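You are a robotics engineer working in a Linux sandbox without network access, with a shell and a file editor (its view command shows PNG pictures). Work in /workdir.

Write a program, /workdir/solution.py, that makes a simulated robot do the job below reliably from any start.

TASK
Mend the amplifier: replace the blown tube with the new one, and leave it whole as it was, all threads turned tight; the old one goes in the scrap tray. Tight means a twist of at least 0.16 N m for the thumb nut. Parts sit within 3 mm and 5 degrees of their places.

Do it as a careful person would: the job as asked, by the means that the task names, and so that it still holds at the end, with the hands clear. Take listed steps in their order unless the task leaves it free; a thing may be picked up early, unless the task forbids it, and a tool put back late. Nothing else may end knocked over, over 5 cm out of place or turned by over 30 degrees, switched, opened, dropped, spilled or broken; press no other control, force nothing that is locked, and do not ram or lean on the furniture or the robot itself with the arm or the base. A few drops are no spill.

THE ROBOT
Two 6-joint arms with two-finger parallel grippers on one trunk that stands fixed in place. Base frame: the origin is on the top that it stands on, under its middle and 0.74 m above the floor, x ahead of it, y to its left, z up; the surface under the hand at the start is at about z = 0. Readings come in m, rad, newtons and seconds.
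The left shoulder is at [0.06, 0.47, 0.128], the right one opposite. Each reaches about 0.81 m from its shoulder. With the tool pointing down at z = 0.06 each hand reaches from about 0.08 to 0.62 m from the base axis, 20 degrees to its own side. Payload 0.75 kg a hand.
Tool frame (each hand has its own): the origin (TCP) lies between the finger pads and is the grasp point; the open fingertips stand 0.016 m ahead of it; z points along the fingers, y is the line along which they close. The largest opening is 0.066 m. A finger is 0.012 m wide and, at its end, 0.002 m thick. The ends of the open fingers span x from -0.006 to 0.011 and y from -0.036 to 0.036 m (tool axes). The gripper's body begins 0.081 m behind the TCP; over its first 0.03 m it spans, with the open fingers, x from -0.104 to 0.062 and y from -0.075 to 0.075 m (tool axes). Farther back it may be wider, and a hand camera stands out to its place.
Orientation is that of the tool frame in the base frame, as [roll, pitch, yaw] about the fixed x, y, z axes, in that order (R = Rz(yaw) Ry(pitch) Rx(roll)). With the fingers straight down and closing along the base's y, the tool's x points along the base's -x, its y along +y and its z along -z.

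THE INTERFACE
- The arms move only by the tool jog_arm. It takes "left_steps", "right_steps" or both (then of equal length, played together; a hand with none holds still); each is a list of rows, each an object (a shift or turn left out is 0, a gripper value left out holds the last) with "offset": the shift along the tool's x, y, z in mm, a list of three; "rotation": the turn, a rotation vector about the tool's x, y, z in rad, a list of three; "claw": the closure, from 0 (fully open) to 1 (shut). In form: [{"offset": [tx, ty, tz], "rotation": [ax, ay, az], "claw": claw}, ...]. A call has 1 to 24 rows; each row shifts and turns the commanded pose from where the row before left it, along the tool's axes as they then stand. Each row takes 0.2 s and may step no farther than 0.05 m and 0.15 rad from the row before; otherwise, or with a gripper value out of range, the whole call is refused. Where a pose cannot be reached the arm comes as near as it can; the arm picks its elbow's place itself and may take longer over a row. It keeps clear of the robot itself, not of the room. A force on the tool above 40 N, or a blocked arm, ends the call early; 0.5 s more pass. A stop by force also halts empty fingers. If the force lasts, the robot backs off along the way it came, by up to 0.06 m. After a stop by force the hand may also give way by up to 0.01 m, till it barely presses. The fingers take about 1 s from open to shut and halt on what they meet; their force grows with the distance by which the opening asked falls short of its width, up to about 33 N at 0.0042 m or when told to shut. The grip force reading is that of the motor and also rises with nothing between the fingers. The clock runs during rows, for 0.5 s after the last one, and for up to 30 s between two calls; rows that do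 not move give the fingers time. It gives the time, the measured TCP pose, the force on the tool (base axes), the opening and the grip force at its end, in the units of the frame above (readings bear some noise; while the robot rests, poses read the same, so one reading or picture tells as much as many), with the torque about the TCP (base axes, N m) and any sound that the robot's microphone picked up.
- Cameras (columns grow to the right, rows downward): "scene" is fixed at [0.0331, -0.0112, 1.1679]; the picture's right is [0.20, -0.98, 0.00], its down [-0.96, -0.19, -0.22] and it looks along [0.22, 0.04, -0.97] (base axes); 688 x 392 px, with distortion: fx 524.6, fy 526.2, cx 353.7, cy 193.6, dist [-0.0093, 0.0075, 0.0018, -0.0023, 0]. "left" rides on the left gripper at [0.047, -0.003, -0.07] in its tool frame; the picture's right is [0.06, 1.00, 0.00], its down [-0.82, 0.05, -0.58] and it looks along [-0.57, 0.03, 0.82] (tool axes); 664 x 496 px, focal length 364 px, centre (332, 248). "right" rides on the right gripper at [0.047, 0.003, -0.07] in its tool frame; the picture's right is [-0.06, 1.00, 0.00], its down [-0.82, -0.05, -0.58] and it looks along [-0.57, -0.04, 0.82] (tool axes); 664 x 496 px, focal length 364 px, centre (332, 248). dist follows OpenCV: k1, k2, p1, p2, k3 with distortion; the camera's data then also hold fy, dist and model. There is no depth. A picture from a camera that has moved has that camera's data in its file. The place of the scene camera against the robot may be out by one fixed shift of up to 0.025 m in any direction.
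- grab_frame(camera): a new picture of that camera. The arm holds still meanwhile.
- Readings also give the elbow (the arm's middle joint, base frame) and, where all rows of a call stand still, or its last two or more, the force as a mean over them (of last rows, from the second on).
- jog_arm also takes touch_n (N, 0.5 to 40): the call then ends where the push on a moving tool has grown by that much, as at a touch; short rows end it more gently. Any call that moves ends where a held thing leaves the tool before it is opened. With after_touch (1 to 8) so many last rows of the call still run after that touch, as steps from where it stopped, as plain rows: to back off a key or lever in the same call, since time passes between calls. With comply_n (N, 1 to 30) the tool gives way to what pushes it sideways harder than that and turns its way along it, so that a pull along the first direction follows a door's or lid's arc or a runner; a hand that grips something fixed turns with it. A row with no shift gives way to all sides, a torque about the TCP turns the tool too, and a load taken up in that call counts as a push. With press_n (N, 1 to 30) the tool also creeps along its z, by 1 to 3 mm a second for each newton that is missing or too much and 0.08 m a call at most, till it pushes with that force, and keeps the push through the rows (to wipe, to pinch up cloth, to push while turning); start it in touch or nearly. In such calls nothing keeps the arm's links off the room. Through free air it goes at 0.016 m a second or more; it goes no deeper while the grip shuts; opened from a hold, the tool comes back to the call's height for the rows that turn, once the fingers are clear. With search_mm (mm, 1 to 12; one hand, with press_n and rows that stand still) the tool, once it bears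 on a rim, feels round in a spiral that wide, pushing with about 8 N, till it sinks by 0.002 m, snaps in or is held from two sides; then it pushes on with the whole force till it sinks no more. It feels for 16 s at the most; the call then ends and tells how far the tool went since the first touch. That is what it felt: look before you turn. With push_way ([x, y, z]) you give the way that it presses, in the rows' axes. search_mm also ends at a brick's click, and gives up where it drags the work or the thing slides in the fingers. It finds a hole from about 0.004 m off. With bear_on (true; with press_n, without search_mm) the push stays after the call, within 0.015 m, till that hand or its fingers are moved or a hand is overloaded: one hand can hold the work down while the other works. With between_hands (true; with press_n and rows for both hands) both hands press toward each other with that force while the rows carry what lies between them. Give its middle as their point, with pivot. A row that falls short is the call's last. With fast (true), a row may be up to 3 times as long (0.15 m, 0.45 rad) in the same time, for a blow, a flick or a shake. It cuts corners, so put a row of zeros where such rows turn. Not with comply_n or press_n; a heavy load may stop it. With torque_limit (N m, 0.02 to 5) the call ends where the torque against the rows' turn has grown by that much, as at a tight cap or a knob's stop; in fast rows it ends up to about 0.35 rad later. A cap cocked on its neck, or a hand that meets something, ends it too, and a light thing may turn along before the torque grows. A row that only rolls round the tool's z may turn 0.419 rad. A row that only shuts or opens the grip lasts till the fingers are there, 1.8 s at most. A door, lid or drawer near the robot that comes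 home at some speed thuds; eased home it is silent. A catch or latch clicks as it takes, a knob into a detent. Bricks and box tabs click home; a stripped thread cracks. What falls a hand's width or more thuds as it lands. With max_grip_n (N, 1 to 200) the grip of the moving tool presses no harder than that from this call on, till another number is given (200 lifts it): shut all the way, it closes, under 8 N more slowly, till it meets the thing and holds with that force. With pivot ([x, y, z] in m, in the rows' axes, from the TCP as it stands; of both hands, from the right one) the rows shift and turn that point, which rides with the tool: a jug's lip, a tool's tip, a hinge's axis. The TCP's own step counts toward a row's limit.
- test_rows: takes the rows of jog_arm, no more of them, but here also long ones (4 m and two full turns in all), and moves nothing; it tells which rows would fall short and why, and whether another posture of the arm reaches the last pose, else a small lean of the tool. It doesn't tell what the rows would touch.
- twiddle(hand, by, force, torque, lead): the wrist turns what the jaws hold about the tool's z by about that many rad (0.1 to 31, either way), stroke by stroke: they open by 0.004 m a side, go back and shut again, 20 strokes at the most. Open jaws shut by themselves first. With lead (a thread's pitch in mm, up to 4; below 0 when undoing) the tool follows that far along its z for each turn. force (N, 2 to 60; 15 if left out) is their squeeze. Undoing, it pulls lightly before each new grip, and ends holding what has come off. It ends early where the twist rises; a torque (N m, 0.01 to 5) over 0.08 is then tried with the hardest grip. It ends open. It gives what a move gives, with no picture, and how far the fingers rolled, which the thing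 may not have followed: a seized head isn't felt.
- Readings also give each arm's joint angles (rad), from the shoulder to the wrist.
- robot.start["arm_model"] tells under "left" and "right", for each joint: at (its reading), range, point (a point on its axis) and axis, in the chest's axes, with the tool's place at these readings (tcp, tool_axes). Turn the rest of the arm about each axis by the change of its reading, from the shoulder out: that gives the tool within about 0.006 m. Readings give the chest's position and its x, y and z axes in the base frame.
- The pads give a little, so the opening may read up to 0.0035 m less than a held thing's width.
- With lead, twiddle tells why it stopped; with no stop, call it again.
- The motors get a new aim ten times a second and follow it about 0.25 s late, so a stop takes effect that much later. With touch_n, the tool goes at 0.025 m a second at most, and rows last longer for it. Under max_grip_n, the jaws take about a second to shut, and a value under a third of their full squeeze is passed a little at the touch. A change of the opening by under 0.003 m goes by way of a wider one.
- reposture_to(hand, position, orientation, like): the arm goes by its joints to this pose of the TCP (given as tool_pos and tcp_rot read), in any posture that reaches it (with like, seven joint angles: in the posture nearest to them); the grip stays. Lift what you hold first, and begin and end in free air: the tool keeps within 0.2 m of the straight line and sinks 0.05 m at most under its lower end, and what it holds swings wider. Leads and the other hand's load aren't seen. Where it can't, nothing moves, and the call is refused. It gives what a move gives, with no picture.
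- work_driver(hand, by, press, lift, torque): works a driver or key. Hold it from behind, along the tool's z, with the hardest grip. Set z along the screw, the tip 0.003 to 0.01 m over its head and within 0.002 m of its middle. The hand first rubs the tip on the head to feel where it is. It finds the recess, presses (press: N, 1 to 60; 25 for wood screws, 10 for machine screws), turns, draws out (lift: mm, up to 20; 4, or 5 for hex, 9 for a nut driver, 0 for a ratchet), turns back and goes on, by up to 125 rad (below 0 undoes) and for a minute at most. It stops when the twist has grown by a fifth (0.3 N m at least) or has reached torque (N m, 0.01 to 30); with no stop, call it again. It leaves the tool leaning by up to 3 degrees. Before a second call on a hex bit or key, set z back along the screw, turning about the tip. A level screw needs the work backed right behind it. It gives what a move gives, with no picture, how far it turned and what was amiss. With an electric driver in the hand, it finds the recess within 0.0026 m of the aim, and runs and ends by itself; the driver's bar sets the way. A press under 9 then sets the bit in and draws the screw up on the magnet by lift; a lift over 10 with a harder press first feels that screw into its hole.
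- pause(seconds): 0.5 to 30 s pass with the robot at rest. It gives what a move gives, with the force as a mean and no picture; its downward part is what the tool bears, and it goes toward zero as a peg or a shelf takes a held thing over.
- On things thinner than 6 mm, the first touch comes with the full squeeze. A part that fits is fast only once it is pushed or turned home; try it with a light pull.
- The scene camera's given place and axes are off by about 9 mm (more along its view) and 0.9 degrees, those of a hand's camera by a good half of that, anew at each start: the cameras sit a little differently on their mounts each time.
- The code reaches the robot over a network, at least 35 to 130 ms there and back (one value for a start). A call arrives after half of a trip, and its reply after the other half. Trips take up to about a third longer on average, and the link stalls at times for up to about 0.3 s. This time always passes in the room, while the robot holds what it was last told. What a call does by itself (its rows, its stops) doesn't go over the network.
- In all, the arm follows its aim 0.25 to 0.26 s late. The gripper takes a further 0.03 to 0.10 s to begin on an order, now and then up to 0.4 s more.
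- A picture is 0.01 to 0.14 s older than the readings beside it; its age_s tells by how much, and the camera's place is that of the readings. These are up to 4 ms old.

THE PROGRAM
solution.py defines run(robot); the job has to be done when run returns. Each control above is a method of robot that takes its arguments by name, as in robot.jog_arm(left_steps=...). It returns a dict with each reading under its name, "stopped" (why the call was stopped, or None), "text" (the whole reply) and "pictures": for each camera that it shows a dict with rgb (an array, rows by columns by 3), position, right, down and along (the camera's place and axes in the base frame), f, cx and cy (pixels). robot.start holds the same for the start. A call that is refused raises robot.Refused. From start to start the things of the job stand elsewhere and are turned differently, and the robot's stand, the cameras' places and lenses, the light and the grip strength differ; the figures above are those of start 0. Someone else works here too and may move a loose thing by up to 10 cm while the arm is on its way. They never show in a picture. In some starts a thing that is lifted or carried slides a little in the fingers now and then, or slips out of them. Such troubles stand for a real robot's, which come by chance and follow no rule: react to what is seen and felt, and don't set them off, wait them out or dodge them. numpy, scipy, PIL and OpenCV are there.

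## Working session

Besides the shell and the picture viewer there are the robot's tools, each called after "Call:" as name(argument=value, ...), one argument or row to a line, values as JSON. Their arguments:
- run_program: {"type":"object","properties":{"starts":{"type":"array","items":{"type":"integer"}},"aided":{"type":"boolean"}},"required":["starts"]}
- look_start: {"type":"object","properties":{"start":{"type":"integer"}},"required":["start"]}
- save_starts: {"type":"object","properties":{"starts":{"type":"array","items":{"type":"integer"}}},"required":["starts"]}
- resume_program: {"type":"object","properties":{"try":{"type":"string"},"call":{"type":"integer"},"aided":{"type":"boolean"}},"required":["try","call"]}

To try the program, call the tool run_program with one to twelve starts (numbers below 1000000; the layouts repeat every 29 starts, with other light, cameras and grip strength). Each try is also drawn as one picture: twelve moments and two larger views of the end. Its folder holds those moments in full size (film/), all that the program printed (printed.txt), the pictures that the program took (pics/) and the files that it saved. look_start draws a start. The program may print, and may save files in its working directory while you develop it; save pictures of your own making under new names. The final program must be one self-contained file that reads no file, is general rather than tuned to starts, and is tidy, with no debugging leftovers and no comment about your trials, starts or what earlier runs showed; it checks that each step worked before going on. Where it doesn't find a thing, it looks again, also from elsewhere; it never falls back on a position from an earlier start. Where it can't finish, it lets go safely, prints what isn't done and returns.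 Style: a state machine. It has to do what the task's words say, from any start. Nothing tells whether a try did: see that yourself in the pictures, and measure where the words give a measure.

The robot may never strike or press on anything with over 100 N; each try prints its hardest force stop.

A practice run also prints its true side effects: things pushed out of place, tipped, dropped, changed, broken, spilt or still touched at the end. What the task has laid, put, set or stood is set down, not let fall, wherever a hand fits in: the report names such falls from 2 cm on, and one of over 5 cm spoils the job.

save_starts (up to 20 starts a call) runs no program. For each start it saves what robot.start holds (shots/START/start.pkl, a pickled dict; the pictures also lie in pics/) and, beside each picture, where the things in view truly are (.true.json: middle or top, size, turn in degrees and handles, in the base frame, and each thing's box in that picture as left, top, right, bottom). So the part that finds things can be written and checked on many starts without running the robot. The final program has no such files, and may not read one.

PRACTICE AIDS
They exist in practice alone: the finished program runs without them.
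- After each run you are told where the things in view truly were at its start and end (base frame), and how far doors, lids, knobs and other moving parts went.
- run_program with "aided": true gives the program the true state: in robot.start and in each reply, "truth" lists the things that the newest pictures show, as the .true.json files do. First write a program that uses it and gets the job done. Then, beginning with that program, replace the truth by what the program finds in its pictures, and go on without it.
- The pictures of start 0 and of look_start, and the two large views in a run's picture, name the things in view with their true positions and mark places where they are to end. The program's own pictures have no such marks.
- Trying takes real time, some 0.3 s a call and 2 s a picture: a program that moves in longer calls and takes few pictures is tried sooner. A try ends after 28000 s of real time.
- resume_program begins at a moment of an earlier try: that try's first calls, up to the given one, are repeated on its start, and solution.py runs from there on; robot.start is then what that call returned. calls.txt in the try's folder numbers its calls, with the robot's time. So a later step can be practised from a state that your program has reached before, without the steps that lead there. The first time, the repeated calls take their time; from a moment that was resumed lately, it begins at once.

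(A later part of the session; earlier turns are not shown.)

```bash
cd /workdir; cat src/40_arm*
```

```text
# ---------------------------------------------------------------- arms

LIGHT, FIRM, HARD = 10, 20, 200     # grip limits in N


class Calibration:
    """A Kalman filter over the amplifier's place, the arms' joint errors and the cameras' errors."""

    OFFSET, SLACK, MOUNT = slice(0, 6), slice(6, 12), slice(12, 18)
    SLACK_SPREAD = np.array([0.15, 0.1, 0.1, 0.25, 0.25, 0.25]) * DEG
    DRIFT = np.array([0.05, 0.15, 0.2, 0.3, 0.3, 0.1]) * DEG

    def __init__(self):
        arm = np.r_[np.full(6, 2 * DEG), self.SLACK_SPREAD, np.full(3, 0.35 * DEG), 4 * MM, 4 * MM, 8 * MM]
        scene = np.r_[np.full(3, 0.7 * DEG), 8 * MM, 8 * MM, 16 * MM]
        self.x = np.zeros(45)
        self.cov = np.diag(np.r_[np.zeros(3), arm, arm, scene] ** 2)
        self.index = dict(left=np.arange(3, 21), right=np.arange(21, 39), scene=np.arange(39, 45))

    @property
    def amplifier(self):
        return flat_pose(*self.x[:3])

    def set_amplifier(self, pose, spread):
        self.x[:3] = *pose[:2, 3], bearing(pose[:3, 0])
        self.cov[:3, :3] += np.diag([spread, spread, 3 * spread]) ** 2

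    def age(self, side, travel):
        """Let the joint errors wander over this much joint travel."""
        slack, offset = self.index[side][self.SLACK], self.index[side][self.OFFSET]
        kept = np.exp(-0.1 - abs(travel) / 0.03)
        self.x[slack] *= kept
        self.cov[slack] *= kept[:, None]
        self.cov[:, slack] *= kept
        self.cov[slack, slack] += self.SLACK_SPREAD ** 2 * (1 - kept ** 2)
        self.cov[offset, offset] += self.DRIFT ** 2 * min(norm(travel[:5]), 1.5)

    def update(self, view, solids, camera, least_score, **options):
        fit = Fit([view], solids, lambda _, x: camera(self.x + x), self.cov, **options)
        good = fit.score >= least_score and fit.count >= 20
        if good:
            self.x, self.cov = self.x + fit.x, fit.cov
        return good


class Lag:
    """Learns how far each joint trails its command: by a sag, and by friction along its way."""

    FRICTION = np.array([2.5, 7.5, 6.5, 3.0, 3.5, 2.5]) * 1e-3

    def __init__(self):
        self.x = np.c_[np.zeros(6), self.FRICTION]
        self.cov = np.array([np.diag([5e-3, 0.4 * friction]) ** 2 for friction in self.FRICTION])

    def lead(self, way):
        return self.x[:, 0] + self.x[:, 1] * way

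    def doubt(self, spread):
        self.cov[:, 0, 0] += spread ** 2

    def learn(self, way, travel, lag):
        self.doubt(1e-3 + 0.02 * min(norm(travel), 0.4))
        for k in np.flatnonzero(abs(way) == 1):
            slope = np.array([1, way[k]])
            noise = 1.2e-3 + 0.02 * min(norm(travel), 0.3)
            gain = self.cov[k] @ slope / (slope @ self.cov[k] @ slope + noise ** 2)
            self.x[k] += gain * np.clip(lag[k] - slope @ self.x[k], -0.025, 0.025)
            self.cov[k] -= np.outer(gain, slope @ self.cov[k])
        self.x = self.x.clip([-0.07, 0], [0.07, 0.03])


class Arm:
    """One arm: its kinematics, its moves and its camera."""

    UPPER, ELBOW_SET, FOREARM, HAND = 0.3, 0.05955, 0.3, 0.1997
    LOWEST = np.array([-3.05, -1.81, 0.5, -3.05, 0.1, -3.05])
    PASSABLE = np.array([-3.05, -1.81, 0.38, -3.05, 0.1, -3.05])
    HIGHEST = np.array([3.05, 1.22, 3.1, 3.05, 2.199, 3.05])
    WIDEST = 66 * MM

    def __init__(self, robot, side, calibration):
        self.robot, self.side, self.calibration = robot, side, calibration
        start = robot.start
        self.shoulder = np.add(start['chest position'], start['arm_model'][side]['point'][1]).round(3)
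        self.foot = FOOT.moved(frame(None, self.shoulder * [1, 1, 0]))
        mirror = 1 if side == 'left' else -1
        axes = [[0.06 * mirror, -0.8165, -0.5742], [0.9982, 0.049 * mirror, 0.0345 * mirror], [0, -0.5752, 0.818]]
        self.stated_mount = frame(Rotation.from_matrix(axes).as_matrix(), (0.0473, -0.003 * mirror, -0.069))
        self.signs = np.array([-mirror, 1, 1, -mirror, 1, -mirror])
        self.sounds = ''
        self.note(start)
        self.aim = self.joints.copy()
        self.lag = Lag()
        self.joints_at_picture = self.joints
        self.held = None

    # ---- kinematics

    def forward(self, q):
        base = turn(UP * q[0])
        upper, fore = base @ turn([0, q[1], 0]), base @ turn([0, q[1] + q[2], 0])
        tool = fore @ turn(UP * q[3]) @ turn([0, q[4], 0]) @ turn(UP * q[5])
        wrist = self.shoulder + upper @ [self.ELBOW_SET, 0, self.UPPER] + fore[:, 2] * self.FOREARM
        return frame(tool, wrist + tool[:, 2] * self.HAND)

    def links(self, q):
        """Where the shoulder, the elbow and the wrist are."""
        elbow = self.shoulder + turn(UP * q[0]) @ turn([0, q[1], 0]) @ [self.ELBOW_SET, 0, self.UPPER]
        return np.array([self.shoulder, elbow, apply(self.forward(q), (0, 0, -self.HAND))])

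    def solids(self, pose=None):
        """The whole arm as it stands, or with the hand at a pose."""
        pose = self.pose if pose is None else pose
        shoulder, elbow, wrist = self.links(self.inverse(pose)) / MM
        return (placed(GRIPPER + finger_solids(self.width, None, whole=True), pose)
                + [self.foot, rod(shoulder, elbow, 55), rod(elbow, wrist, 40)])

    def own_room(self, pose, points):
        """How far points of the hand stay from where the robot, going by its readings, guards itself."""
        q = self.inverse(pose) - self.offsets()
        points, (shoulder, elbow, _) = apply(self.forward(q), points), self.links(q)
        upper = norm(points[:, None] - np.linspace(shoulder, elbow, 9), axis=2).min() - 0.07
        return min(upper, self.foot.distance(points).min() - 0.015, *(s.distance(points).min() for s in TRUNK))

    def inverse(self, pose):
        """Joint angles, elbow up; out of reach the elbow comes out straight."""
        wrist = pose[:3, 3] - self.HAND * pose[:3, 2] - self.shoulder
        out, span, upper = norm(wrist[:2]), norm(wrist), math.hypot(self.UPPER, self.ELBOW_SET)
        bend = math.acos(np.clip((upper ** 2 + span ** 2 - self.FOREARM ** 2) / (2 * upper * span), -1, 1))
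        lift = math.atan2(out, wrist[2]) - bend
        fore = math.atan2(out - upper * math.sin(lift), wrist[2] - upper * math.cos(lift))
        lift -= math.atan2(self.ELBOW_SET, self.UPPER)
        m = (turn(UP * bearing(wrist)) @ turn([0, fore, 0])).T @ pose[:3, :3]
        return np.array([bearing(wrist), lift, fore - lift, math.atan2(m[1, 2], m[0, 2]),
                         math.acos(np.clip(m[2, 2], -1, 1)), math.atan2(m[2, 1], -m[2, 0])])

    def errors(self, x=None):
        return (self.calibration.x if x is None else x)[self.calibration.index[self.side]]

    def offsets(self, x=None):
        return self.errors(x)[Calibration.OFFSET] + self.errors(x)[Calibration.SLACK]

    def mount(self, x=None):
        return self.stated_mount @ step_pose(self.errors(x)[Calibration.MOUNT])

    @property
    def pose(self):
        return self.forward(self.joints + self.offsets())

    def leeway(self, pose, lowest=LOWEST):
        """How far, in rad, the nearest joint is from its limit; below zero out of reach."""
        q = self.inverse(pose) - self.offsets()
        return min((q - lowest).min(), (self.HIGHEST - q).min())

    def outward(self, pose):
        return (pose[:3, 3] - self.shoulder) * [1, 1, 0]

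    def drawn_in(self, pose, reach):
        """The pose, brought within this reach of the arm's base."""
        out = self.outward(pose)
        return shifted(pose, unit(out) * min(reach - norm(out), 0))

    def leaned(self, pose):
        """The pose, with the fingers leaned away from the shoulder as far as its reach needs."""
        axis = np.cross(unit(self.outward(pose)), UP)
        for lean in np.arange(0, 60) * DEG:
            result = swung(pose, axis * lean, pose[:3, 3])
            q = self.inverse(result) - self.offsets()
            if q[2] > self.LOWEST[2] and q[4] < self.HIGHEST[4] - 0.03:
                return result
        return pose

    # ---- moves

    def note(self, reply):
        self.reply = reply
        self.joints = np.delete(reply[f'{self.side}_joint angles'], 2) * self.signs
        self.width = reply[f'{self.side}_width']
        self.force = np.array(reply[f'{self.side}_force'])
        self.torque = np.array(reply[f'{self.side}_ft_torque'])
        self.sounds += str(reply.get('heard', ''))

    @property
    def twist(self):
        """The torque against tightening: the lesser of those about the vertical and the tool's axis."""
        return min(self.torque @ UP, -self.torque @ self.pose[:3, 2])

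    def lose_aim(self):
        """The robot has changed the commanded pose by itself: take it to be where the arm is."""
        self.aim = self.joints.copy()
        self.lag.x[:, 0] = 0
        self.lag.doubt(0.01)

    def play(self, rows, may_stop=False, **options):
        """Play rows.  A stop is a trouble unless it is awaited, and so is an emptied hand."""
        for first in range(0, len(rows), 24):
            self.note(self.robot.jog_arm(**{f'{self.side}_steps': rows[first:first + 24]}, **options))
            if self.reply['stopped'] or 'press_n' in options:
                self.lose_aim()
            if self.held and self.width < 0.4 * self.held.WIDTH:
                thing = self.held
                thing.hand_to(None)
                thing.sure = False
                raise Trouble(f'the {thing.name} left the fingers')
            if self.reply['stopped'] and not may_stop:
                raise Trouble(f'the {self.side} hand was stopped: {self.reply["stopped"]}')
            if any(float(gap) > 4 * MM for gap in re.findall(r'would meet[^;]*; short by ([\d.]+) m', self.reply['text'])):
                raise Trouble(f'the {self.side} arm would meet the robot')

    def between(self, first, last, pace, spin=0.14):
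        """Poses on the straight way between two sets of joint angles; the wrist rolls as it must."""
        ends = []
        for q in (first, last):
            pose = self.forward(q)
            lean, heading = split(pose, -UP)
            ends.append(np.r_[pose[:3, 3], lean, q[0] - q[5] + wrap(heading - q[0] + q[5])])
        change = ends[1] - ends[0]
        count = max(1, math.ceil(norm(change[:3]) / pace), math.ceil((norm(change[3:6]) + abs(change[6])) / spin))
        return [frame(turn(s[3:6]), s[:3]) @ hand_pose((0, 0, 0), s[6]) for s in np.linspace(*ends, count + 1)]

    def rows_to(self, aim, pace=0.035):
        way, self.aim = self.between(self.aim, aim, pace), aim
        steps = [pose_step(inv(a) @ b) for a, b in zip(way, way[1:])]
        return [dict(offset=(s[3:] / MM).tolist(), rotation=s[:3].tolist()) for s in steps]

    def roll_rows(self, angle, spin=0.418):
        count = max(1, math.ceil(abs(angle) / spin))
        self.aim = self.aim + [0, 0, 0, 0, 0, angle]
        return [dict(rotation=[0.0, 0.0, float(angle / count)])] * count

    def move(self, pose, pace=0.035, free=True, **options):
        """Go straight to a pose, leading each joint by its lag, which a free move also learns."""
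        goal = self.inverse(pose) - self.offsets()
        if norm(self.forward(goal + self.offsets()) - pose) > 1 * MM:
            raise Trouble(f'the {self.side} hand cannot reach {pose[:3, 3].round(3)}')
        travel = goal - self.joints
        way = np.sign(travel) * (abs(travel) > 1.0e-3)
        ahead = goal + self.lag.lead(way)
        self.play(self.rows_to(ahead, pace) + [{}] + self.rows_to(goal + self.lag.lead(0.3 * way)), **options)
        if free:
            self.lag.learn(way, travel, ahead - self.joints)

    def miss(self, pose, point=(0, 0, 0)):
        """From where a point of the tool is to where it would be at this pose."""
        return apply(pose, point) - apply(self.pose, point)

    def settle(self, pose, within=0.8 * MM, point=(0, 0, 0), tries=4):
        """Move slowly in free air till a point of the tool is in place; heights count half."""
        for _ in range(tries):
            self.move(pose, 0.012)
            if norm(self.miss(pose, point) * [1, 1, 0.5]) < within:
                break

    def relax(self):
        """Stop pushing on whatever the hand touches."""
        self.play(self.rows_to(self.joints + self.lag.lead(0)))

    def lower(self, pose, depth):
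        """Go down from a pose in small steps till something bears the hand."""
        for down in np.arange(2.5 * MM, depth, 2.5 * MM):
            before, goal = self.pose[2, 3], raised(pose, -down)
            self.move(goal, 4 * MM, free=False)
            if self.miss(goal)[2] < -2 * MM and before - self.pose[2, 3] < 1.5 * MM and self.force[2] > 3:
                break
        self.relax()

    def press(self, force, **options):
        self.play([{}] * 8, may_stop=True, press_n=force, push_way=(-self.pose[2, :3]).tolist(), **options)

    def rise(self, height, pace=0.015):
        self.move(self.leaned(raised(self.pose, height)), pace)

    def opening(self, width):
        return dict(claw=float(np.clip(1 - width / self.WIDEST, 0, 1)))

    def open(self, width=WIDEST):
        if self.held:
            self.held.hand_to(None)
        self.play([self.opening(width)])

    def grip(self):
        self.play([dict(claw=1.0), {}], max_grip_n=HARD)

    def stroke(self, back, angle, squeeze, **options):
        """Open a little, roll back, shut on the nut and roll it by an angle."""
        rows = [self.opening(Nut.OPENING)] + self.roll_rows(back) + [{}, dict(claw=1.0)] + self.roll_rows(angle)
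        self.play(rows, max_grip_n=squeeze, **options)

    # ---- camera

    def view_of(self, picture):
        view = View(picture)
        self.calibration.age(self.side, self.joints - self.joints_at_picture)
        self.joints_at_picture = self.joints
        view.pose = self.pose @ self.mount()
        return view

    def see_fingers(self, view):
        """Learn the camera's place on the hand from the fingers' outlines."""
        def keep(points):
            return points[:, 2] > np.where(points[:, 0] < 0, -22 * MM, -12 * MM)
        return self.calibration.update(view, finger_solids(self.width), self.mount, 0.65, keep=keep)
```

```bash
cd /workdir; cat src/50_things* src/60_bench*
```

```text
# ---------------------------------------------------------------- loose things

def tipped(angles, count):
    return [turn(level(way) * angle * DEG) for angle in angles for way in circle(count)]


def tilt_of(grasp):
    return math.atan2(-grasp[2, 0], -grasp[2, 2])


def heading_of(grasp):
    return wrap(bearing(grasp[:3, 1]) - math.pi / 2)


def crosswise(grasp):
    return grasp[2, 2] > -0.5


def lengthwise(grasp):
    return grasp[2, 2] < -math.cos(10 * DEG)


class Thing:
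    """A loose thing.  Its pose is kept in the frame of the hand that holds it, else of the amplifier."""

    COLOUR, LEAST_SCORE, SIGHT, REACH = 'grey', 0.5, 0.19, 0.53
    RESTS = [np.eye(3)]     # the turns in which it is sought
    TILTS = (0,)            # degrees at which it rests on a flat surface

    def __init__(self, name, solids, arm, seat=None, seated=True):
        self.name, self.solids, self.arm, self.seat = name, solids, arm, seat
        self.points = filling(solids)
        self.middle = (self.points.min(0) + self.points.max(0)) / 2
        self.local, self.sure = (seat, True) if seated else (None, False)
        self.holder = None

    @property
    def parent(self):
        return self.holder.pose if self.holder else self.arm.calibration.amplifier

    @property
    def pose(self):
        return self.parent @ self.local

    @pose.setter
    def pose(self, pose):
        self.local = inv(self.parent) @ pose

    @property
    def centre(self):
        return apply(self.pose, self.middle)

    @property
    def upright(self):
        return self.pose[2, 2] > math.cos(10 * DEG)

    def hand_to(self, arm):
        pose = self.pose
        if self.holder:
            self.holder.held = None
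        self.holder, self.pose = arm, pose
        if arm:
            arm.held = self

    def offset(self, goal):
        """How far the foot is beside, and how far above, a pose in the amplifier's frame."""
        foot = self.points[self.points[:, 2] < 1 * MM]
        gaps = apply(self.pose, foot) - apply(self.arm.calibration.amplifier @ goal, foot)
        return norm(gaps.mean(0)[:2]), gaps[:, 2].max()

    def near_seat(self, beside, above):
        return self.sure and self.upright and all(np.less(self.offset(self.seat), (beside, above)))

    def obstacle(self):
        return placed(self.solids, self.pose)

    def seat_for(self, grasp):
        """Its place in the amplifier if it can be fitted with this grasp, else None."""
        return self.seat

    def rest_for(self, grasp):
        """How it is put down with this grasp: upright, or on its side."""
        tip = np.sign(tilt_of(grasp)) * math.pi / 2 * crosswise(grasp)
        rotation = turn(level(heading_of(grasp) + math.pi / 2) * tip)
        return frame(rotation, -UP * (self.points @ rotation[2]).min())

    def settled(self, pose):
        """The pose with the tilt of a flat rest, or None if it is near none."""
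        lean = turn_between(UP, pose[:3, 2])
        change = min((tilt * DEG - math.acos(np.clip(pose[2, 2], -1, 1)) for tilt in self.TILTS), key=abs)
        return swung(pose, unit(lean) * change, apply(pose, self.middle)) if abs(change) < 10 * DEG else None

    def study(self, views, moved):
        """Read from the pictures what its outline does not tell."""

    @staticmethod
    def headings(pose, count):
        """Headings, in a round thing's frame, at which the fingers close level."""
        steepest = bearing(pose[2]) if abs(pose[2, 2]) < math.cos(5 * DEG) else 0.0
        return [h for h in steepest + circle(count) if abs(pose[2, :3] @ level(h + math.pi / 2)) < 0.1]


class Nut(Thing):
    COLOUR, LEAST_SCORE, WIDTH, OPENING, ROOM, ENTRY = 'brass', 0.55, 23 * MM, 34 * MM, 7 * MM, 16 * MM
    RESTS, TILTS = [np.eye(3)] + tipped((45, 90), 12) + tipped((180,), 1), (0, 45, 90, 180)
    REACH = 0.57
    turns, tight = THREAD_TURNS, True

    @property
    def seated(self):
        return self.near_seat(3.5 * MM, 9 * MM)

    @property
    def done(self):
        return self.tight

    @staticmethod
    def grasp(heading, tilt):
        return hand_pose((0, 0, 11.5 * MM), heading, tilt * DEG) @ frame(None, (0, 0, -11 * MM))

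    def grasps(self, pose):
        return [(abs(tilt - 15) / 20, self.grasp(heading, tilt))
                for heading in self.headings(pose, 24) for tilt in (15, 22, 0, 35, 48, -48, 137, -137)]

    def seat_for(self, grasp):
        return spun(self.seat, -heading_of(grasp)) if 6 * DEG < tilt_of(grasp) < 30 * DEG else None


class Tube(Thing):
    LEAST_SCORE, WIDTH, OPENING, ROOM, ENTRY = 0.42, 29.5 * MM, 46 * MM, 35 * MM, 16 * MM
    RESTS, TILTS = [np.eye(3)] + tipped((30,), 12) + tipped((92,), 24), (0, 92)
    marked = True

    @property
    def seated(self):
        return self.near_seat(4 * MM, 5 * MM)

    @property
    def done(self):
        return self.seated and self.marked and abs(split(self.local)[1]) < 3.5 * DEG

    @staticmethod
    def by_glass(heading, tilt=0):
        return hand_pose((0, 0, 60 * MM), heading, tilt * DEG) @ frame(None, (-2 * MM, 0, -6 * MM))

    @staticmethod
    def by_base(heading, tilt):
        return hand_pose((0, 0, 21 * MM), heading, tilt * DEG) @ frame(None, (-4 * MM, 0, -5 * MM))

    def grasps(self, pose):
        """The best grasp is along the glass, with the camera on the stripe's side."""
        found = []
        for heading in self.headings(pose, 24):
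            found.append((1.5 * abs(wrap(heading)), self.by_glass(heading)))
            for sign in (1, -1):
                found += [(6 + abs(tilt - 90) / 30, self.by_base(heading, sign * tilt)) for tilt in (90, 80, 105, 120)]
                found += [(9 + tilt / 40, self.by_glass(heading, sign * tilt)) for tilt in (18, 30, 45)]
        return found

    def second_grasps(self):
        """Grasps on the end that the holding hand leaves free, the best first."""
        if crosswise(inv(self.local)):
            return [self.by_glass(heading) for heading in sorted(circle(18), key=abs)]
        return [self.by_base(heading, tilt) for heading in sorted(circle(8), key=abs) for tilt in (-90, 90)]

    def seat_for(self, grasp):
        suits = self.marked and lengthwise(grasp) and abs(heading_of(grasp)) < 50 * DEG
        return self.seat if suits else None

    def study(self, views, moved):
        """Turn the pose about its axis so that the red stripe is where the pictures show it."""
        self.marked &= not moved
        angles = circle(180)
        normals = -np.array([level(a) for a in angles])
        points = normals[:, None] * 15.8 * MM + UP * np.array([18, 21, 24])[:, None] * MM
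        for view in views:
            eye = apply(inv(self.pose), view.pose[:3, 3])
            pixels = view.project(apply(self.pose, points))
            sight = eye - points[:, 1]
            facing = ((unit(sight[:, :2]) * normals[:, :2]).sum(1) > 0.3) & ((unit(sight) * normals).sum(1) > 0.08)
            r, g, _ = np.moveaxis(sample(view.image, pixels).mean(1) + 10, 1, 0)
            red = np.log(r / g)
            ridge = (red - np.maximum(np.roll(red, 7), np.roll(red, -7))) * (facing & view.shows(pixels).all(1))
            if ridge.max() > 0.18 and norm(eye) < 0.35:
                weights = (ridge - ridge.max() / 2).clip(0) * (abs(wrap(angles - angles[ridge.argmax()])) < 0.2)
                self.pose, self.marked = spun(self.pose, bearing(-weights @ normals)), True


class Cage(Thing):
    COLOUR, WIDTH, OPENING, ROOM, ENTRY = 'dark', 6.3 * MM, 36 * MM, 45 * MM, 16 * MM
    RESTS, SIGHT = [turn(UP * yaw / 2) for yaw in circle(18)], 0.3

    @property
    def seated(self):
        return self.near_seat(3.5 * MM, 3.5 * MM)

    done = seated

    def offset(self, goal):
        holes = np.array([(0, STUD_Y, 0), (0, -STUD_Y, 0)])
        gaps = apply(self.pose, holes) - apply(self.arm.calibration.amplifier @ goal, holes)
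        return norm(gaps[:, :2], axis=1).max(), gaps[:, 2].max()

    def grasps(self, pose):
        return [(0, hand_pose((0, 0, 124 * MM), math.pi / 2))]


class Tray(Thing):
    COLOUR = 'yellow'
    RESTS, SIGHT = Cage.RESTS, 0.26

    def obstacle(self):
        return placed(TRAY_WALLS, self.pose)

    def holds(self, thing):
        return thing.sure and not thing.holder and all(abs(apply(inv(self.pose), thing.centre)) < (0.055, 0.035, 0.052))


# ---------------------------------------------------------------- the bench

class TableMap:
    """Where the table was seen bare, and where the leaflets stand."""

    PITCH = 2.5 * MM

    def __init__(self):
        self.grid = table_grid((-0.15, 0.7), (-0.7, 0.7), self.PITCH)
        self.bare, self.ever_bare, self.paper = np.zeros((3, *self.grid.shape[:2]), bool)

    def cells(self, points):
        return (points[..., :2] - self.grid[0, 0, :2]) / self.PITCH

    def read(self, layer, points):
        row, column = np.moveaxis(self.cells(points).round().clip(0, np.subtract(layer.shape, 1)).astype(int), -1, 0)
        return layer[row, column]

    def cover(self, solids, eye=100 * UP, margin=0):
        """The cells that these solids hide from an eye."""
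        mask = np.zeros(self.bare.shape, np.uint8)
        for solid in solids:
            shadow = eye + (solid.points - eye) * eye[2] / np.maximum(eye[2] - solid.points[:, 2:], 0.02)
            paint_hull(mask, self.cells(shadow)[:, ::-1], margin + round(solid.radius / self.PITCH))
        return mask > 0

    def room(self, free):
        """Each cell's distance from the nearest one that is not free."""
        return cv2.distanceTransform(free.astype(np.uint8), cv2.DIST_L2, 5) * self.PITCH

    def note(self, view, solids):
        eye, pixels = view.pose[:3, 3], view.project(self.grid)
        seen = view.shows(pixels) & (norm(self.grid - eye, axis=-1) < 3 * eye[2])
        green = seen & (sample(view.maps['green'], pixels) > 0.5)
        seen &= ~self.cover(solids, eye, 3)
        self.bare = green | self.bare & ~seen
        self.ever_bare |= green
        self.paper |= seen & (sample(view.maps['white'], pixels) > 0.5)

    def leaflet_room(self):
        paper = cv2.GaussianBlur((self.paper & ~self.ever_bare).astype(np.float32), (0, 0), 0.02 / self.PITCH) > 0.4
        _, patch, stats, _ = cv2.connectedComponentsWithStats(paper.astype(np.uint8))
        return self.room(~paper | (stats[patch, 4] < (0.08 / self.PITCH) ** 2))


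@functools.lru_cache
def hand_points(millimetres):
    return filling(finger_solids(millimetres * MM, whole=True), 0.01), filling(GRIPPER, 0.022)


class Bench:
    """What is known of the things on the table, and the looks that keep it true."""

    def __init__(self, robot):
        self.robot, self.calibration, self.table = robot, Calibration(), TableMap()
        self.arms = self.left, self.right = [Arm(robot, side, self.calibration) for side in ('left', 'right')]
        self.nuts = [Nut(f'{arm.side} thumb nut', NUT, arm, NUT_SEATS[arm.side]) for arm in self.arms]
        self.cage = Cage('cage', CAGE, self.right, CAGE_SEAT)
        self.old = Tube('blown tube', TUBE, self.right, TUBE_SEAT)
        self.new = Tube('new tube', TUBE, self.right, TUBE_SEAT, seated=False)
        self.tray = Tray('scrap tray', TRAY, self.left, seated=False)
        self.things = [*self.nuts, self.cage, self.old, self.new, self.tray]

    @property
    def amplifier(self):
        return self.calibration.amplifier

    def other(self, arm):
        return self.left if arm is self.right else self.right

    # ---- solids

    def fitted(self):
        """The loose things that now count as parts of the amplifier."""
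        return [thing for thing in (*self.nuts, self.cage)
                if thing.seated and not thing.holder and (thing is self.cage or thing.tight)]

    def landmarks(self, without=None):
        """The amplifier as it now is, in its own frame."""
        parts = [solid for thing in self.fitted() if thing is not without for solid in placed(thing.solids, thing.local)]
        studs = [solid for nut in self.nuts if not nut.seated for solid in placed(STUD, nut.seat)]
        return CHASSIS + ([] if self.cage.near_seat(0.02, 0.03) else UNDER_CAGE) + studs + parts

    def loose(self, without=None):
        left_out = [without, *self.fitted()]
        if self.cage.near_seat(0.02, 0.03):
            left_out += [tube for tube in (self.old, self.new) if tube.seated]
        return [solid for thing in self.things if thing not in left_out and thing.local is not None
                for solid in thing.obstacle()]

    def solids(self, without=None):
        return placed(self.landmarks(without), self.amplifier) + TRUNK + self.loose(without)

    def floor(self, point):
        return DECK * (CHASSIS[0].distance(apply(inv(self.amplifier), point * [1, 1, 0] + UP * DECK / 2)) < 0)

    # ---- looks

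    def align(self, view, camera):
        """Correct the calibration by the amplifier's outline; camera(x) is the camera's pose."""
        others = placed(TRUNK + self.loose(), inv(self.amplifier))
        view.exact = self.calibration.update(
            view, self.landmarks(), lambda x: inv(flat_pose(*x[:3])) @ camera(x), 0.5, others=others)
        view.pose = camera(self.calibration.x)

    def look(self, arm):
        view = arm.view_of(self.robot.grab_frame(camera=arm.side)['pictures'][arm.side])
        view.hidden = (view.cover(placed(finger_solids(arm.width, whole=True), arm.pose), 4)
                       | view.cover(self.other(arm).solids(), 4))
        self.align(view, lambda x: arm.forward(arm.joints + arm.offsets(x)) @ arm.mount(x))
        self.table.note(view, self.solids() + self.other(arm).solids())
        return view

    def overview(self, first=False):
        """A picture of the scene camera.  The amplifier is sought anew if it is not where it was."""
        view = View(self.robot.grab_frame(camera='scene')['pictures']['scene'])
        stated, arms = view.pose, self.left.solids() + self.right.solids()

        def camera(x):
            return stated @ step_pose(x[self.calibration.index['scene']])

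        view.pose = camera(self.calibration.x)
        view.hidden, view.exact = view.cover(arms, 5), False
        if first:
            self.calibration.update(view, TRUNK, camera, 0.55)
            view.pose = camera(self.calibration.x)
        else:
            self.align(view, camera)
        fit = None if view.exact else find_amplifier(view, self.landmarks())
        if fit:
            self.calibration.set_amplifier(fit.pose, 0.012)
            self.align(view, camera)
        if view.exact and not first:
            self.table.note(view, self.solids() + arms)
        return view

    def guesses(self, thing, views, others):
        """Poses in which the thing would explain patches of its colour, the likeliest first."""
        warm = ('brass', 'yellow')
        alike = [s for s in others if s.colour != 'red' and (s.colour in warm) == (thing.COLOUR in warm)]
        size = norm(thing.points - thing.middle, axis=1).max()
        shifts = table_grid((-0.5, 0.51), (-0.5, 0.51), 1 / 16).reshape(-1, 3) * size
        found = []
        for view in views:
            mask = (view.maps[thing.COLOUR] > 0.5) & (view.hidden + view.cover(alike, 2) == 0)
            mask = cv2.morphologyEx(mask.astype(np.uint8), cv2.MORPH_OPEN, np.ones((3, 3)))
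            for (area, pixel), floor in itertools.product(blobs(mask, 12)[:30], (0, DECK)):
                at = view.on_plane(pixel, floor + thing.middle[2])
                share = area * (norm(at - view.pose[:3, 3]) / size / view.focal) ** 2
                if not (0.15 < share < 4 and -0.15 < at[0] < 0.62 and abs(at[1]) < 0.62):
                    continue
                near = [s for s in others if s.distance(at) < size + 0.1]
                for rest in thing.RESTS:
                    height = floor + (rest @ thing.middle)[2] - (thing.points @ rest[2]).min()
                    centre = view.on_plane(pixel, height)
                    borne = self.floor(centre + shifts) == floor
                    if borne.any():
                        pose = frame(rest, centre - rest @ thing.middle)
                        merit = merits(views, thing.solids, pose, shifts[borne], near)
                        found.append((merit.max() + 0.05 * (rest[2, 2] > 0.99), shifted(pose, shifts[borne][merit.argmax()])))
        return [pose for merit, pose in sorted(found, key=lambda guess: -guess[0])[:6] if merit > 0.2]

    def locate(self, thing, views, anywhere=True):
        """Find a thing at rest near where it was, else anywhere in the pictures."""
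        others = self.solids(thing)

        def best(guesses):
            fits = []
            for guess in guesses:
                flat = thing.settled(guess)
                start, turns = (guess, (6, 6, 8)) if flat is None else (flat, (1, 1, 6))
                fit = fit_thing(views, thing.solids, start, turns, (4, 4, 2), others)
                if fit.score > thing.LEAST_SCORE and fit.merit > 0.2 and fit.count >= 12:
                    fits.append((fit.score + fit.merit + 0.1 * (start[2, 2] > 0.99), fit))
            return max(fits, key=lambda entry: entry[0], default=(0, None))[1]

        near = best([] if thing.local is None else [thing.pose])
        fit = near or anywhere and best(self.guesses(thing, views, others))
        if fit:
            thing.pose = fit.pose
            thing.study(views, moved=not near)
        return bool(fit)

    def gauge(self, thing, views, sideways=0.7):
        """Measure how a held thing sits in the fingers, between which it may have slid or turned."""
        fits = []
        for wide in (1, 2.5, 5):
            fits.append(fit_thing(views, thing.solids, thing.pose, (1 + wide, 3.5 * wide, 1 + wide),
                                  (sideways + 2 * wide, sideways, sideways + 2 * wide), self.solids(thing),
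                                  thing.holder.pose, tries=round(3 * wide)))
            if fits[-1].score > 0.8:
                break
        fit = fits[np.argmax([fit.score + fit.merit - 0.06 * k for k, fit in enumerate(fits)])]
        if fit.score < thing.LEAST_SCORE or fit.count < 12:
            return False
        thing.pose = fit.pose
        thing.study(views, moved=False)
        return True

    # ---- room

    def clearance(self, arm, without=None, width=None, load=None, beside=None):
        """A function that tells, for a pose of the hand, how far the arm stays from all else.

        beside are solids that stand in for the other arm.
        """
        solids = self.solids(without) + (self.other(arm).solids() if beside is None else beside)
        fingers, body = hand_points(round((width or arm.width) / MM))
        tips = np.vstack([fingers, apply(load.local, load.points)]) if load else fingers
        allowance = np.r_[np.full(len(tips), 6 * MM), np.zeros(len(body)), np.full(6, -0.04)]
        clutter = np.r_[np.zeros(len(tips)), np.full(len(body) + 6, 0.024)]
        hand, table, leaflets = np.vstack([fingers, body]), self.table, self.table.leaflet_room()

        def room(pose):
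            points = np.vstack([apply(pose, tips), apply(pose, body), np.linspace(*arm.links(arm.inverse(pose))[1:], 6)])
            least = np.minimum(points[:, 2] - clutter * ~table.read(table.ever_bare, points),
                               np.maximum(table.read(leaflets, points), points[:, 2] - 0.27))
            for solid in solids:
                near = ((points - solid.middle) ** 2).sum(1) < (solid.size + 0.07) ** 2
                least[near] = np.minimum(least[near], solid.distance(points[near]))
            return min((least + allowance).min(), arm.own_room(pose, hand))
        return room

    def spots(self, thing):
        """Poses in which a held thing can stand free on the table or the deck, the handiest first."""
        table, (body, *rest) = self.table, self.solids(thing)
        deck = table.room(table.cover([body])) > 4 * MM
        taken = table.cover(rest) | table.cover(self.loose(thing), margin=8)
        room = table.room((table.bare & ~table.cover([body], margin=1) | deck) & ~taken)
        stride, yaws = (6, circle(12)) if thing is self.cage else (2, [0.0])
        cells = table.grid[::stride, ::stride][room[::stride, ::stride] > 0.015]
        cells[:, 2] = self.floor(cells)
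        reaches = [norm(cells[:, :2] - arm.shoulder[:2], axis=1) for arm in (thing.arm, thing.holder)]
        effort = (norm(cells - thing.pose[:3, 3], axis=1) + 0.5 * reaches[0] * (thing is self.cage)
                  + 3 * sum(abs(reach - reach.clip(0.24, thing.REACH)) for reach in reaches)
                  + 0.4 * ramp(norm(cells, axis=1), 0.15, 0.09))
        costs = []
        for yaw in yaws:
            least = table.read(room, cells[:, None] + apply(flat_pose(0, 0, yaw), thing.points)).min(1)
            costs.append(np.where(least > 7 * MM, effort + 0.05 * abs(yaw) - 0.25 * ramp(least, 0, thing.ROOM), np.inf))
        costs = np.array(costs)
        for apart in np.linspace(0.012, 0.06, 50):
            if not np.isfinite(costs).any():
                return
            k, i = np.unravel_index(costs.argmin(), costs.shape)
            yield flat_pose(*cells[i, :2], yaws[k], cells[i, 2])
            costs[k, norm(cells - cells[i], axis=1) < apart] = np.inf
```

```bash
cd /workdir; cat src/70_moves*; sed -n 1,290p src/80_job.py
```

```text
# ---------------------------------------------------------------- ways

class Pilot:
    """Takes the hands about the bench without touching anything."""

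    SNUG, AMPLE = 8 * MM, 22 * MM

    def __init__(self, bench):
        self.bench = bench

    def allows(self, arm, pose, room):
        """Whether the hand can come down to this pose."""
        return (min(arm.leeway(pose), arm.leeway(raised(pose, 0.015))) > 0.01 and room(pose) > self.SNUG
                and room(arm.leaned(raised(pose, 0.06))) > self.SNUG)

    def ways(self, arm, goal, passable):
        """Lists of poses by which to reach the goal: none, then ever higher ones, then any."""
        yield []
        ends, lowest = (arm.pose, goal), max(arm.pose[2, 3], goal[2, 3])
        for reach, height in itertools.product((1.0, 0.33), np.arange(lowest, max(lowest + 0.01, 0.4), 0.025)):
            lifted = [raised(pose, height - pose[2, 3]) for pose in ends]
            drawn_in = [arm.drawn_in(pose, reach) for pose in lifted]
            yield [lifted[0], *drawn_in, lifted[1]]
        shifts = sorted(np.random.default_rng(0).uniform((-0.16, -0.16, 0), 0.16, (120, 3)), key=norm)
        exits = [[shifted(end, shift) for shift in shifts if passable([end, arm.leaned(shifted(end, shift))])]
                 for end in ends]
        yield from itertools.product(*(poses[::1 + len(poses) // 14] for poses in exits))

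    def travel(self, arm, goal):
        room = self.bench.clearance(arm, arm.held, load=arm.held)
        ends = [(pose[:3, 3], min(room(pose), self.AMPLE) - 3 * MM) for pose in (arm.pose, goal)]

        def clear(pose):
            need = min(self.AMPLE, *(margin + 0.12 * norm(pose[:2, 3] - at[:2]) for at, margin in ends))
            return arm.leeway(pose, arm.PASSABLE) > -0.04 and room(pose) >= need

        def passable(poses):
            joints = [arm.inverse(pose) for pose in poses]
            return all(clear(pose) for a, b in zip(joints, joints[1:]) for pose in arm.between(a, b, 0.02)[1:])

        for way in self.ways(arm, goal, passable):
            poses = [arm.pose, *map(arm.leaned, way), goal]
            if passable(poses):
                for before, pose in zip(poses, poses[1:]):
                    if norm(pose - before) > 1e-3:
                        arm.move(pose, 0.025 if arm.held else 0.04)
                return
        raise Trouble(f'the {arm.side} hand has no free way')

    def stow(self, arm):
        """Bring an empty hand back in front of its own base."""
        rest = hand_pose((0.22, arm.shoulder[1], 0.28), 0)
        if not arm.held and norm(arm.miss(rest)) > 0.04:
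            self.travel(arm, rest)

    def go(self, arm, pose):
        self.stow(self.bench.other(arm))
        self.travel(arm, arm.leaned(pose))

    def vantage(self, point, arms, target=None, distance=0.2, dislike=lambda heading: 0):
        """An arm, and a pose from which its camera has a point in plain sight."""
        aim = frame(None, (distance * math.sin(18 * DEG) - 0.047, 0, 0.069 - distance * math.cos(18 * DEG)))
        options = []
        for arm, heading, tilt in itertools.product(arms, circle(18), (-15, 0, 15, 30, 45)):
            pose = hand_pose(point, heading, tilt * DEG) @ aim
            if arm.leeway(pose) > 0.03:
                effort = abs(arm.inverse(pose) - arm.joints) @ [0.5, 0.5, 0.3, 0.1, 0.1, 0.1]
                options.append((effort + abs(tilt - 15) / 30 + dislike(heading), arm, pose))
        busy = [solid for arm in self.bench.arms if arm not in arms for solid in arm.solids()]
        rooms = {arm: self.bench.clearance(arm, beside=busy) for arm in arms}
        solids = self.bench.solids(target) + busy
        for _, arm, pose in sorted(options, key=lambda option: option[0]):
            eye = (pose @ arm.mount())[:3, 3]
            if not any(s.blocks(eye, point[None], 0.9)[0] for s in solids) and rooms[arm](pose) > self.AMPLE:
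                return arm, pose
        return None, None

    def look_at(self, point, **wishes):
        """A picture of a point by an empty hand, or None if neither can get it."""
        arm, pose = self.vantage(point, [arm for arm in self.bench.arms if not arm.held], **wishes)
        if arm is None:
            return None
        self.go(arm, pose)
        if arm.width < 0.055:
            arm.open()
        return self.bench.look(arm)


# ---------------------------------------------------------------- the job

class Job:
    """The state machine.  Each state is a method that returns the next one."""

    MOST_VISITS, MOST_TROUBLES = 14, 25
    TIGHT_TWIST = 0.26      # N m; 0.16 is asked

    def __init__(self, robot):
        self.robot, self.bench = robot, Bench(robot)
        self.pilot = Pilot(self.bench)
        self.state, self.thing, self.surveyed = self.survey, None, False
        self.visits, self.setbacks = collections.Counter(), collections.Counter()
        self.troubles = []

    def step(self):
        self.visits[self.task] += 1
        try:
            if self.state != self.choose and self.tries >= self.MOST_VISITS:
                self.troubles.append(f'the step {self.state.__name__} keeps failing')
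                self.state = self.give_up
            self.state = self.state()
        except (Trouble, self.robot.Refused) as trouble:
            self.troubles.append(str(trouble))
            self.setbacks[self.task] += 1
            self.state = self.recover if len(self.troubles) < self.MOST_TROUBLES else self.give_up

    @property
    def task(self):
        return self.state.__name__, self.thing

    @property
    def tries(self):
        """How often this state has run for this thing before."""
        return self.visits[self.task] - 1

    def select(self, plans, complaint):
        """The first plan, or a later one if this state has met trouble with this thing before."""
        chosen = list(itertools.islice(plans, 1 + 2 * (self.setbacks[self.task] % 4)))
        if not chosen:
            raise Trouble(complaint)
        return chosen[-1]

    # ---- what to do next

    def pending(self):
        """What is left to do, in order, as (thing, what it needs)."""
        bench = self.bench
        work = []
        if not bench.new.seated:
            work += [(nut, 'taking off') for nut in bench.nuts if nut.seated or nut.holder or not nut.sure]
            if bench.cage.holder or not bench.cage.sure or bench.floor(bench.cage.centre):
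                work.append((bench.cage, 'taking off'))
        if bench.tray.local is None or not bench.tray.holds(bench.old):
            work.append((bench.old, 'scrapping'))
        for thing in (bench.new, bench.cage, *bench.nuts[::-1]):
            if thing.holder or not thing.done:
                work.append((thing, 'fitting'))
        return work

    def choose(self):
        bench = self.bench
        if not self.surveyed:
            return self.survey
        work = self.pending()
        if not work:
            return self.finish
        self.thing, need = next((job for job in work if job[0].holder), work[0])
        thing = self.thing
        if thing.holder:
            if need == 'scrapping':
                return self.hand_over if next(self.tray_plans(), None) is None else self.scrap
            if need == 'fitting' and self.can_fit(thing.holder, inv(thing.local)):
                return {Nut: self.start_nut, Tube: self.plug_in, Cage: self.fit_cage}[type(thing)]
            return self.hand_over if thing is bench.new and not lengthwise(thing.local) else self.set_aside
        self.thing = next((other for other in bench.things if other.local is None), thing)
        if not self.thing.sure:
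            return self.find
        if thing in bench.nuts and thing.seated and thing.turns > 0:
            if need == 'taking off':
                return self.undo_nut if thing.turns > 0.55 else self.lift_nut
            return self.wind_nut if thing.turns < THREAD_TURNS - 0.55 else self.tighten_nut
        return self.pick

    def can_fit(self, arm, grasp):
        """Whether this arm, with this grasp, can put the thing in its place."""
        thing = self.thing
        seat = thing.seat_for(grasp)
        if arm is not thing.arm or seat is None:
            return False
        return arm.leeway(raised(self.bench.amplifier @ seat @ grasp, thing.ENTRY)) > -0.03

    # ---- looking

    def survey(self):
        """Find the amplifier, calibrate both arms on it and note the tray and the new tube."""
        bench, views = self.bench, []
        if not bench.overview(first=True).exact:
            for arm in bench.arms:
                arm.move(arm.leaned(hand_pose((0.22, arm.shoulder[1], 0.33), 0)))
            raise Trouble('the amplifier is not in sight')
        for arm, side in ((bench.right, -1), (bench.left, 1)):
            arm.see_fingers(arm.view_of(self.robot.grab_frame(camera=arm.side)['pictures'][arm.side]))
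            for heading in (0, 1.6, 3.0):
                place = apply(bench.amplifier, (0.04, 0.03 + 0.07 * side, 0.27))
                self.pilot.go(arm, hand_pose(place, -side * heading, -0.25))
                views.append(bench.look(arm))
            if sum(view.exact for view in views[-3:]) < 2:
                raise Trouble(f'the {arm.side} camera does not find the amplifier')
        self.pilot.stow(bench.left)
        views = [view for view in (*views, bench.overview()) if view.exact]
        for thing in (bench.tray, bench.new):
            bench.locate(thing, views)
        self.surveyed = True
        return self.choose

    def sweep(self, thing):
        """Pictures that may show a thing: the scene camera's, then the hands' from place to place."""
        bench = self.bench
        for arm in bench.arms:
            self.pilot.stow(arm)
        last = bench.amplifier[:3, 3] if thing.local is None else thing.centre
        yield [bench.overview()]
        for point in sorted(table_grid((0, 0.5), (-0.4, 0.45), 0.16).reshape(-1, 3), key=lambda p: norm(p - last)):
            view = self.pilot.look_at(point + UP * (bench.floor(point) + 0.02), target=thing, distance=0.33)
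            if view:
                yield [view]

    def inspect(self, thing):
        """Look at a thing from near by and from several sides, till its pose is sure."""
        views, headings = [], []

        def dislike(heading):
            return sum(3 * ramp(abs(wrap(heading - used)), 2.0, 0) for used in headings)

        for _ in range(4):
            view = self.pilot.look_at(thing.centre, target=thing, distance=thing.SIGHT, dislike=dislike)
            if not view or not self.bench.locate(thing, views[-1:] + [view]):
                return False
            views.append(view)
            headings.append(bearing(view.pose[:3, 2]))
            if len(views) > 1 and (thing is not self.bench.new or thing.marked):
                break
        return True

    def find(self):
        thing = self.thing
        thing.sure = (thing.local is not None and self.inspect(thing)
                      or any(self.bench.locate(thing, views) and self.inspect(thing) for views in self.sweep(thing)))
        if not thing.sure:
            raise Trouble(f'the {thing.name} is nowhere to be seen')
        return self.choose

    # ---- carrying

    def grasp_plans(self):
        """Arms and grasps that get at the thing; those that serve to fit it come first."""
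        thing, arms, options = self.thing, self.bench.arms, []
        for arm, (cost, grasp) in itertools.product(arms, thing.grasps(thing.pose)):
            turning = norm(turn_of(inv(arm.pose) @ thing.pose @ grasp))
            detour = (arm is thing.arm) == (thing is self.bench.new and crosswise(grasp))
            options.append((cost + 0.3 * turning + 10 * (not self.can_fit(arm, grasp)) + 2 * detour, arm, grasp))
        rooms = {arm: self.bench.clearance(arm, thing, thing.OPENING, beside=[]) for arm in arms}
        for _, arm, grasp in sorted(options, key=lambda option: option[0]):
            if self.pilot.allows(arm, thing.pose @ grasp, rooms[arm]):
                yield arm, grasp

    def pick(self):
        bench, thing = self.bench, self.thing
        if self.setbacks[self.task] and not thing.seated and not self.inspect(thing):
            return self.find
        arm, grasp = self.select(self.grasp_plans(), f'no hand can get at the {thing.name}')
        planned = thing.pose @ grasp
        top = apply(thing.pose, thing.points)[:, 2].max()
        self.pilot.go(arm, raised(planned, top + 0.04 - planned[2, 3]))
        arm.open(thing.OPENING)
        thing.sure = bench.locate(thing, [bench.look(arm)])
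        change = pose_step(inv(planned) @ thing.pose @ grasp)
        if not thing.sure or norm(change[3:]) > 8 * MM or norm(change[:3]) > 12 * DEG:
            thing.sure &= norm(change[3:]) < 15 * MM
            return self.choose
        pose = thing.pose @ grasp
        arm.settle(arm.leaned(raised(pose, top + 0.02 - pose[2, 3])), 2 * MM, tries=2)
        arm.settle(pose, 1 * MM, tries=3)
        if norm(arm.miss(pose)) > 5 * MM:
            raise Trouble(f'the hand does not get down to the {thing.name}')
        arm.grip()
        if abs(arm.width - thing.WIDTH) > 4 * MM:
            thing.sure = False
            raise Trouble(f'the fingers did not get the {thing.name}')
        thing.pose = shifted(thing.pose, -arm.pose[:3, 1] * (arm.pose[:3, 1] @ arm.miss(pose)))
        lift = 0.11 if thing is bench.cage and bench.floor(thing.centre) else 0.028
        thing.hand_to(arm)
        arm.lag.doubt(0.008)
        arm.move(arm.leaned(raised(pose, 0.018)), 4 * MM, free=False)
        arm.move(arm.leaned(raised(pose, lift)), 0.012)
        self.gauge()
        return self.choose

    def gauge(self, watcher=None):
        """Measure how the thing sits in the hand, if need be with the other hand's camera too."""
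        views = [self.bench.look(arm) for arm in (self.thing.holder, watcher) if arm]
        if not self.bench.gauge(self.thing, views):
            raise Trouble(f'the {self.thing.name} cannot be made out in the hand')
        return views[0]

    def hand_for(self, goal):
        """The hand's pose that holds the thing at a pose in the amplifier's frame."""
        return self.bench.amplifier @ goal @ inv(self.thing.local)

    def steady(self, goal, within, watcher=None):
        """Hold the thing at a pose in the amplifier's frame, correcting by sight."""
        thing, arm = self.thing, self.thing.holder
        for _ in range(4):
            arm.settle(self.hand_for(goal), 0.8 * within, thing.local[:3, 3])
            view = self.gauge(watcher)
            leaning = norm(turn_between(thing.pose[:3, 2], (self.bench.amplifier @ goal)[:3, 2]))
            if thing.offset(goal)[0] < within and leaning < 2 * DEG:
                break
        return view

    def let_go(self, height):
        """Open, withdraw and see where the thing has come to rest."""
        thing, arm = self.thing, self.thing.holder
        arm.open(thing.OPENING)
        arm.rise(height, 0.012)
        thing.sure = self.bench.locate(thing, [self.bench.look(arm)], anywhere=False)

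    def spot_plans(self):
        """Free places, in the amplifier's frame, at which the thing's own arm can take it later."""
        bench, thing, arm = self.bench, self.thing, self.thing.holder
        room, later = (bench.clearance(hand, thing, thing.OPENING, beside=[]) for hand in (arm, thing.arm))
        held = inv(thing.local)
        grasps = [grasp for cost, grasp in thing.grasps(np.eye(4)) if cost < 0.5 and self.can_fit(thing.arm, grasp)]

        def suits(pose):
            return self.pilot.allows(arm, pose @ held, room) and (
                crosswise(held) or not grasps or any(self.pilot.allows(thing.arm, pose @ g, later) for g in grasps))

        for spot in bench.spots(thing):
            poses = [spun(spot, yaw) @ thing.rest_for(held) for yaw in circle(1 if thing is bench.cage else 24)]
            poses.sort(key=lambda pose: norm(arm.inverse(pose @ held) - arm.joints))
            yield from (inv(bench.amplifier) @ pose for pose in itertools.islice(filter(suits, poses), 1))

    def set_aside(self):
        """Stand the held thing on a free spot."""
        arm = self.thing.holder
        self.bench.overview()
        spot = self.select(self.spot_plans(), f'there is no free place for the {self.thing.name}')
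        self.pilot.go(arm, self.hand_for(raised(spot, 0.025)))
        self.steady(raised(spot, 7 * MM), 2.5 * MM)
        arm.lower(self.hand_for(raised(spot, 7 * MM)), 0.022)
        self.let_go(0.05)
        if self.thing is self.bench.new:
            self.thing.sure &= self.thing.marked
        return self.choose

    # ---- tubes

    def meeting_plans(self):
        """Poses of the holding hand, high over the bench, and grasps by which the other can take the tube."""
        bench, tube, giver = self.bench, self.thing, self.thing.holder
        taker, room = bench.other(giver), bench.clearance(giver, tube, tube.OPENING, tube, beside=[])

        def way_out(pose):
            return [backed(pose, distance) for distance in (0, 0.035, 0.07)]

        def reaches(arm, pose):
            return all(arm.leeway(step) > 0.15 for step in way_out(pose))

        options = []
        for x, y, z, way, lean, spin in itertools.product(
                (0.16, 0.22, 0.28), (-0.06, 0, 0.06), (0.2, 0.27), (-0.5, 0, 0.5), (0.55, 0.8, 1.05), circle(12)):
            axis = level(bearing(taker.shoulder - giver.shoulder) + way + math.pi / 2)
            pose = spun(frame(turn(axis * lean * (1 if crosswise(tube.local) else -1)), (x, y, z)), spin) @ inv(tube.local)
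            if reaches(giver, pose):
                options.append((3 * z + pose[2, 2] + abs(way) / 2 + abs(lean - 0.8) + abs(x - 0.22) + abs(y), pose))
        options.sort(key=lambda option: option[0])
        for grasp in tube.second_grasps():
            poses = (pose for _, pose in options if reaches(taker, pose @ tube.local @ grasp)
                     and min(map(room, way_out(pose))) > Pilot.AMPLE)
            for pose in itertools.islice(poses, 0, 15, 5):
                near = bench.clearance(taker, tube, tube.OPENING, beside=giver.solids(pose))
                if min(map(near, way_out(pose @ tube.local @ grasp))) > 0.012:
                    yield pose, grasp

    def hand_over(self):
        """Pass the tube to the other hand, which takes it by its other end."""
        bench, tube, giver = self.bench, self.thing, self.thing.holder
        taker = bench.other(giver)
```

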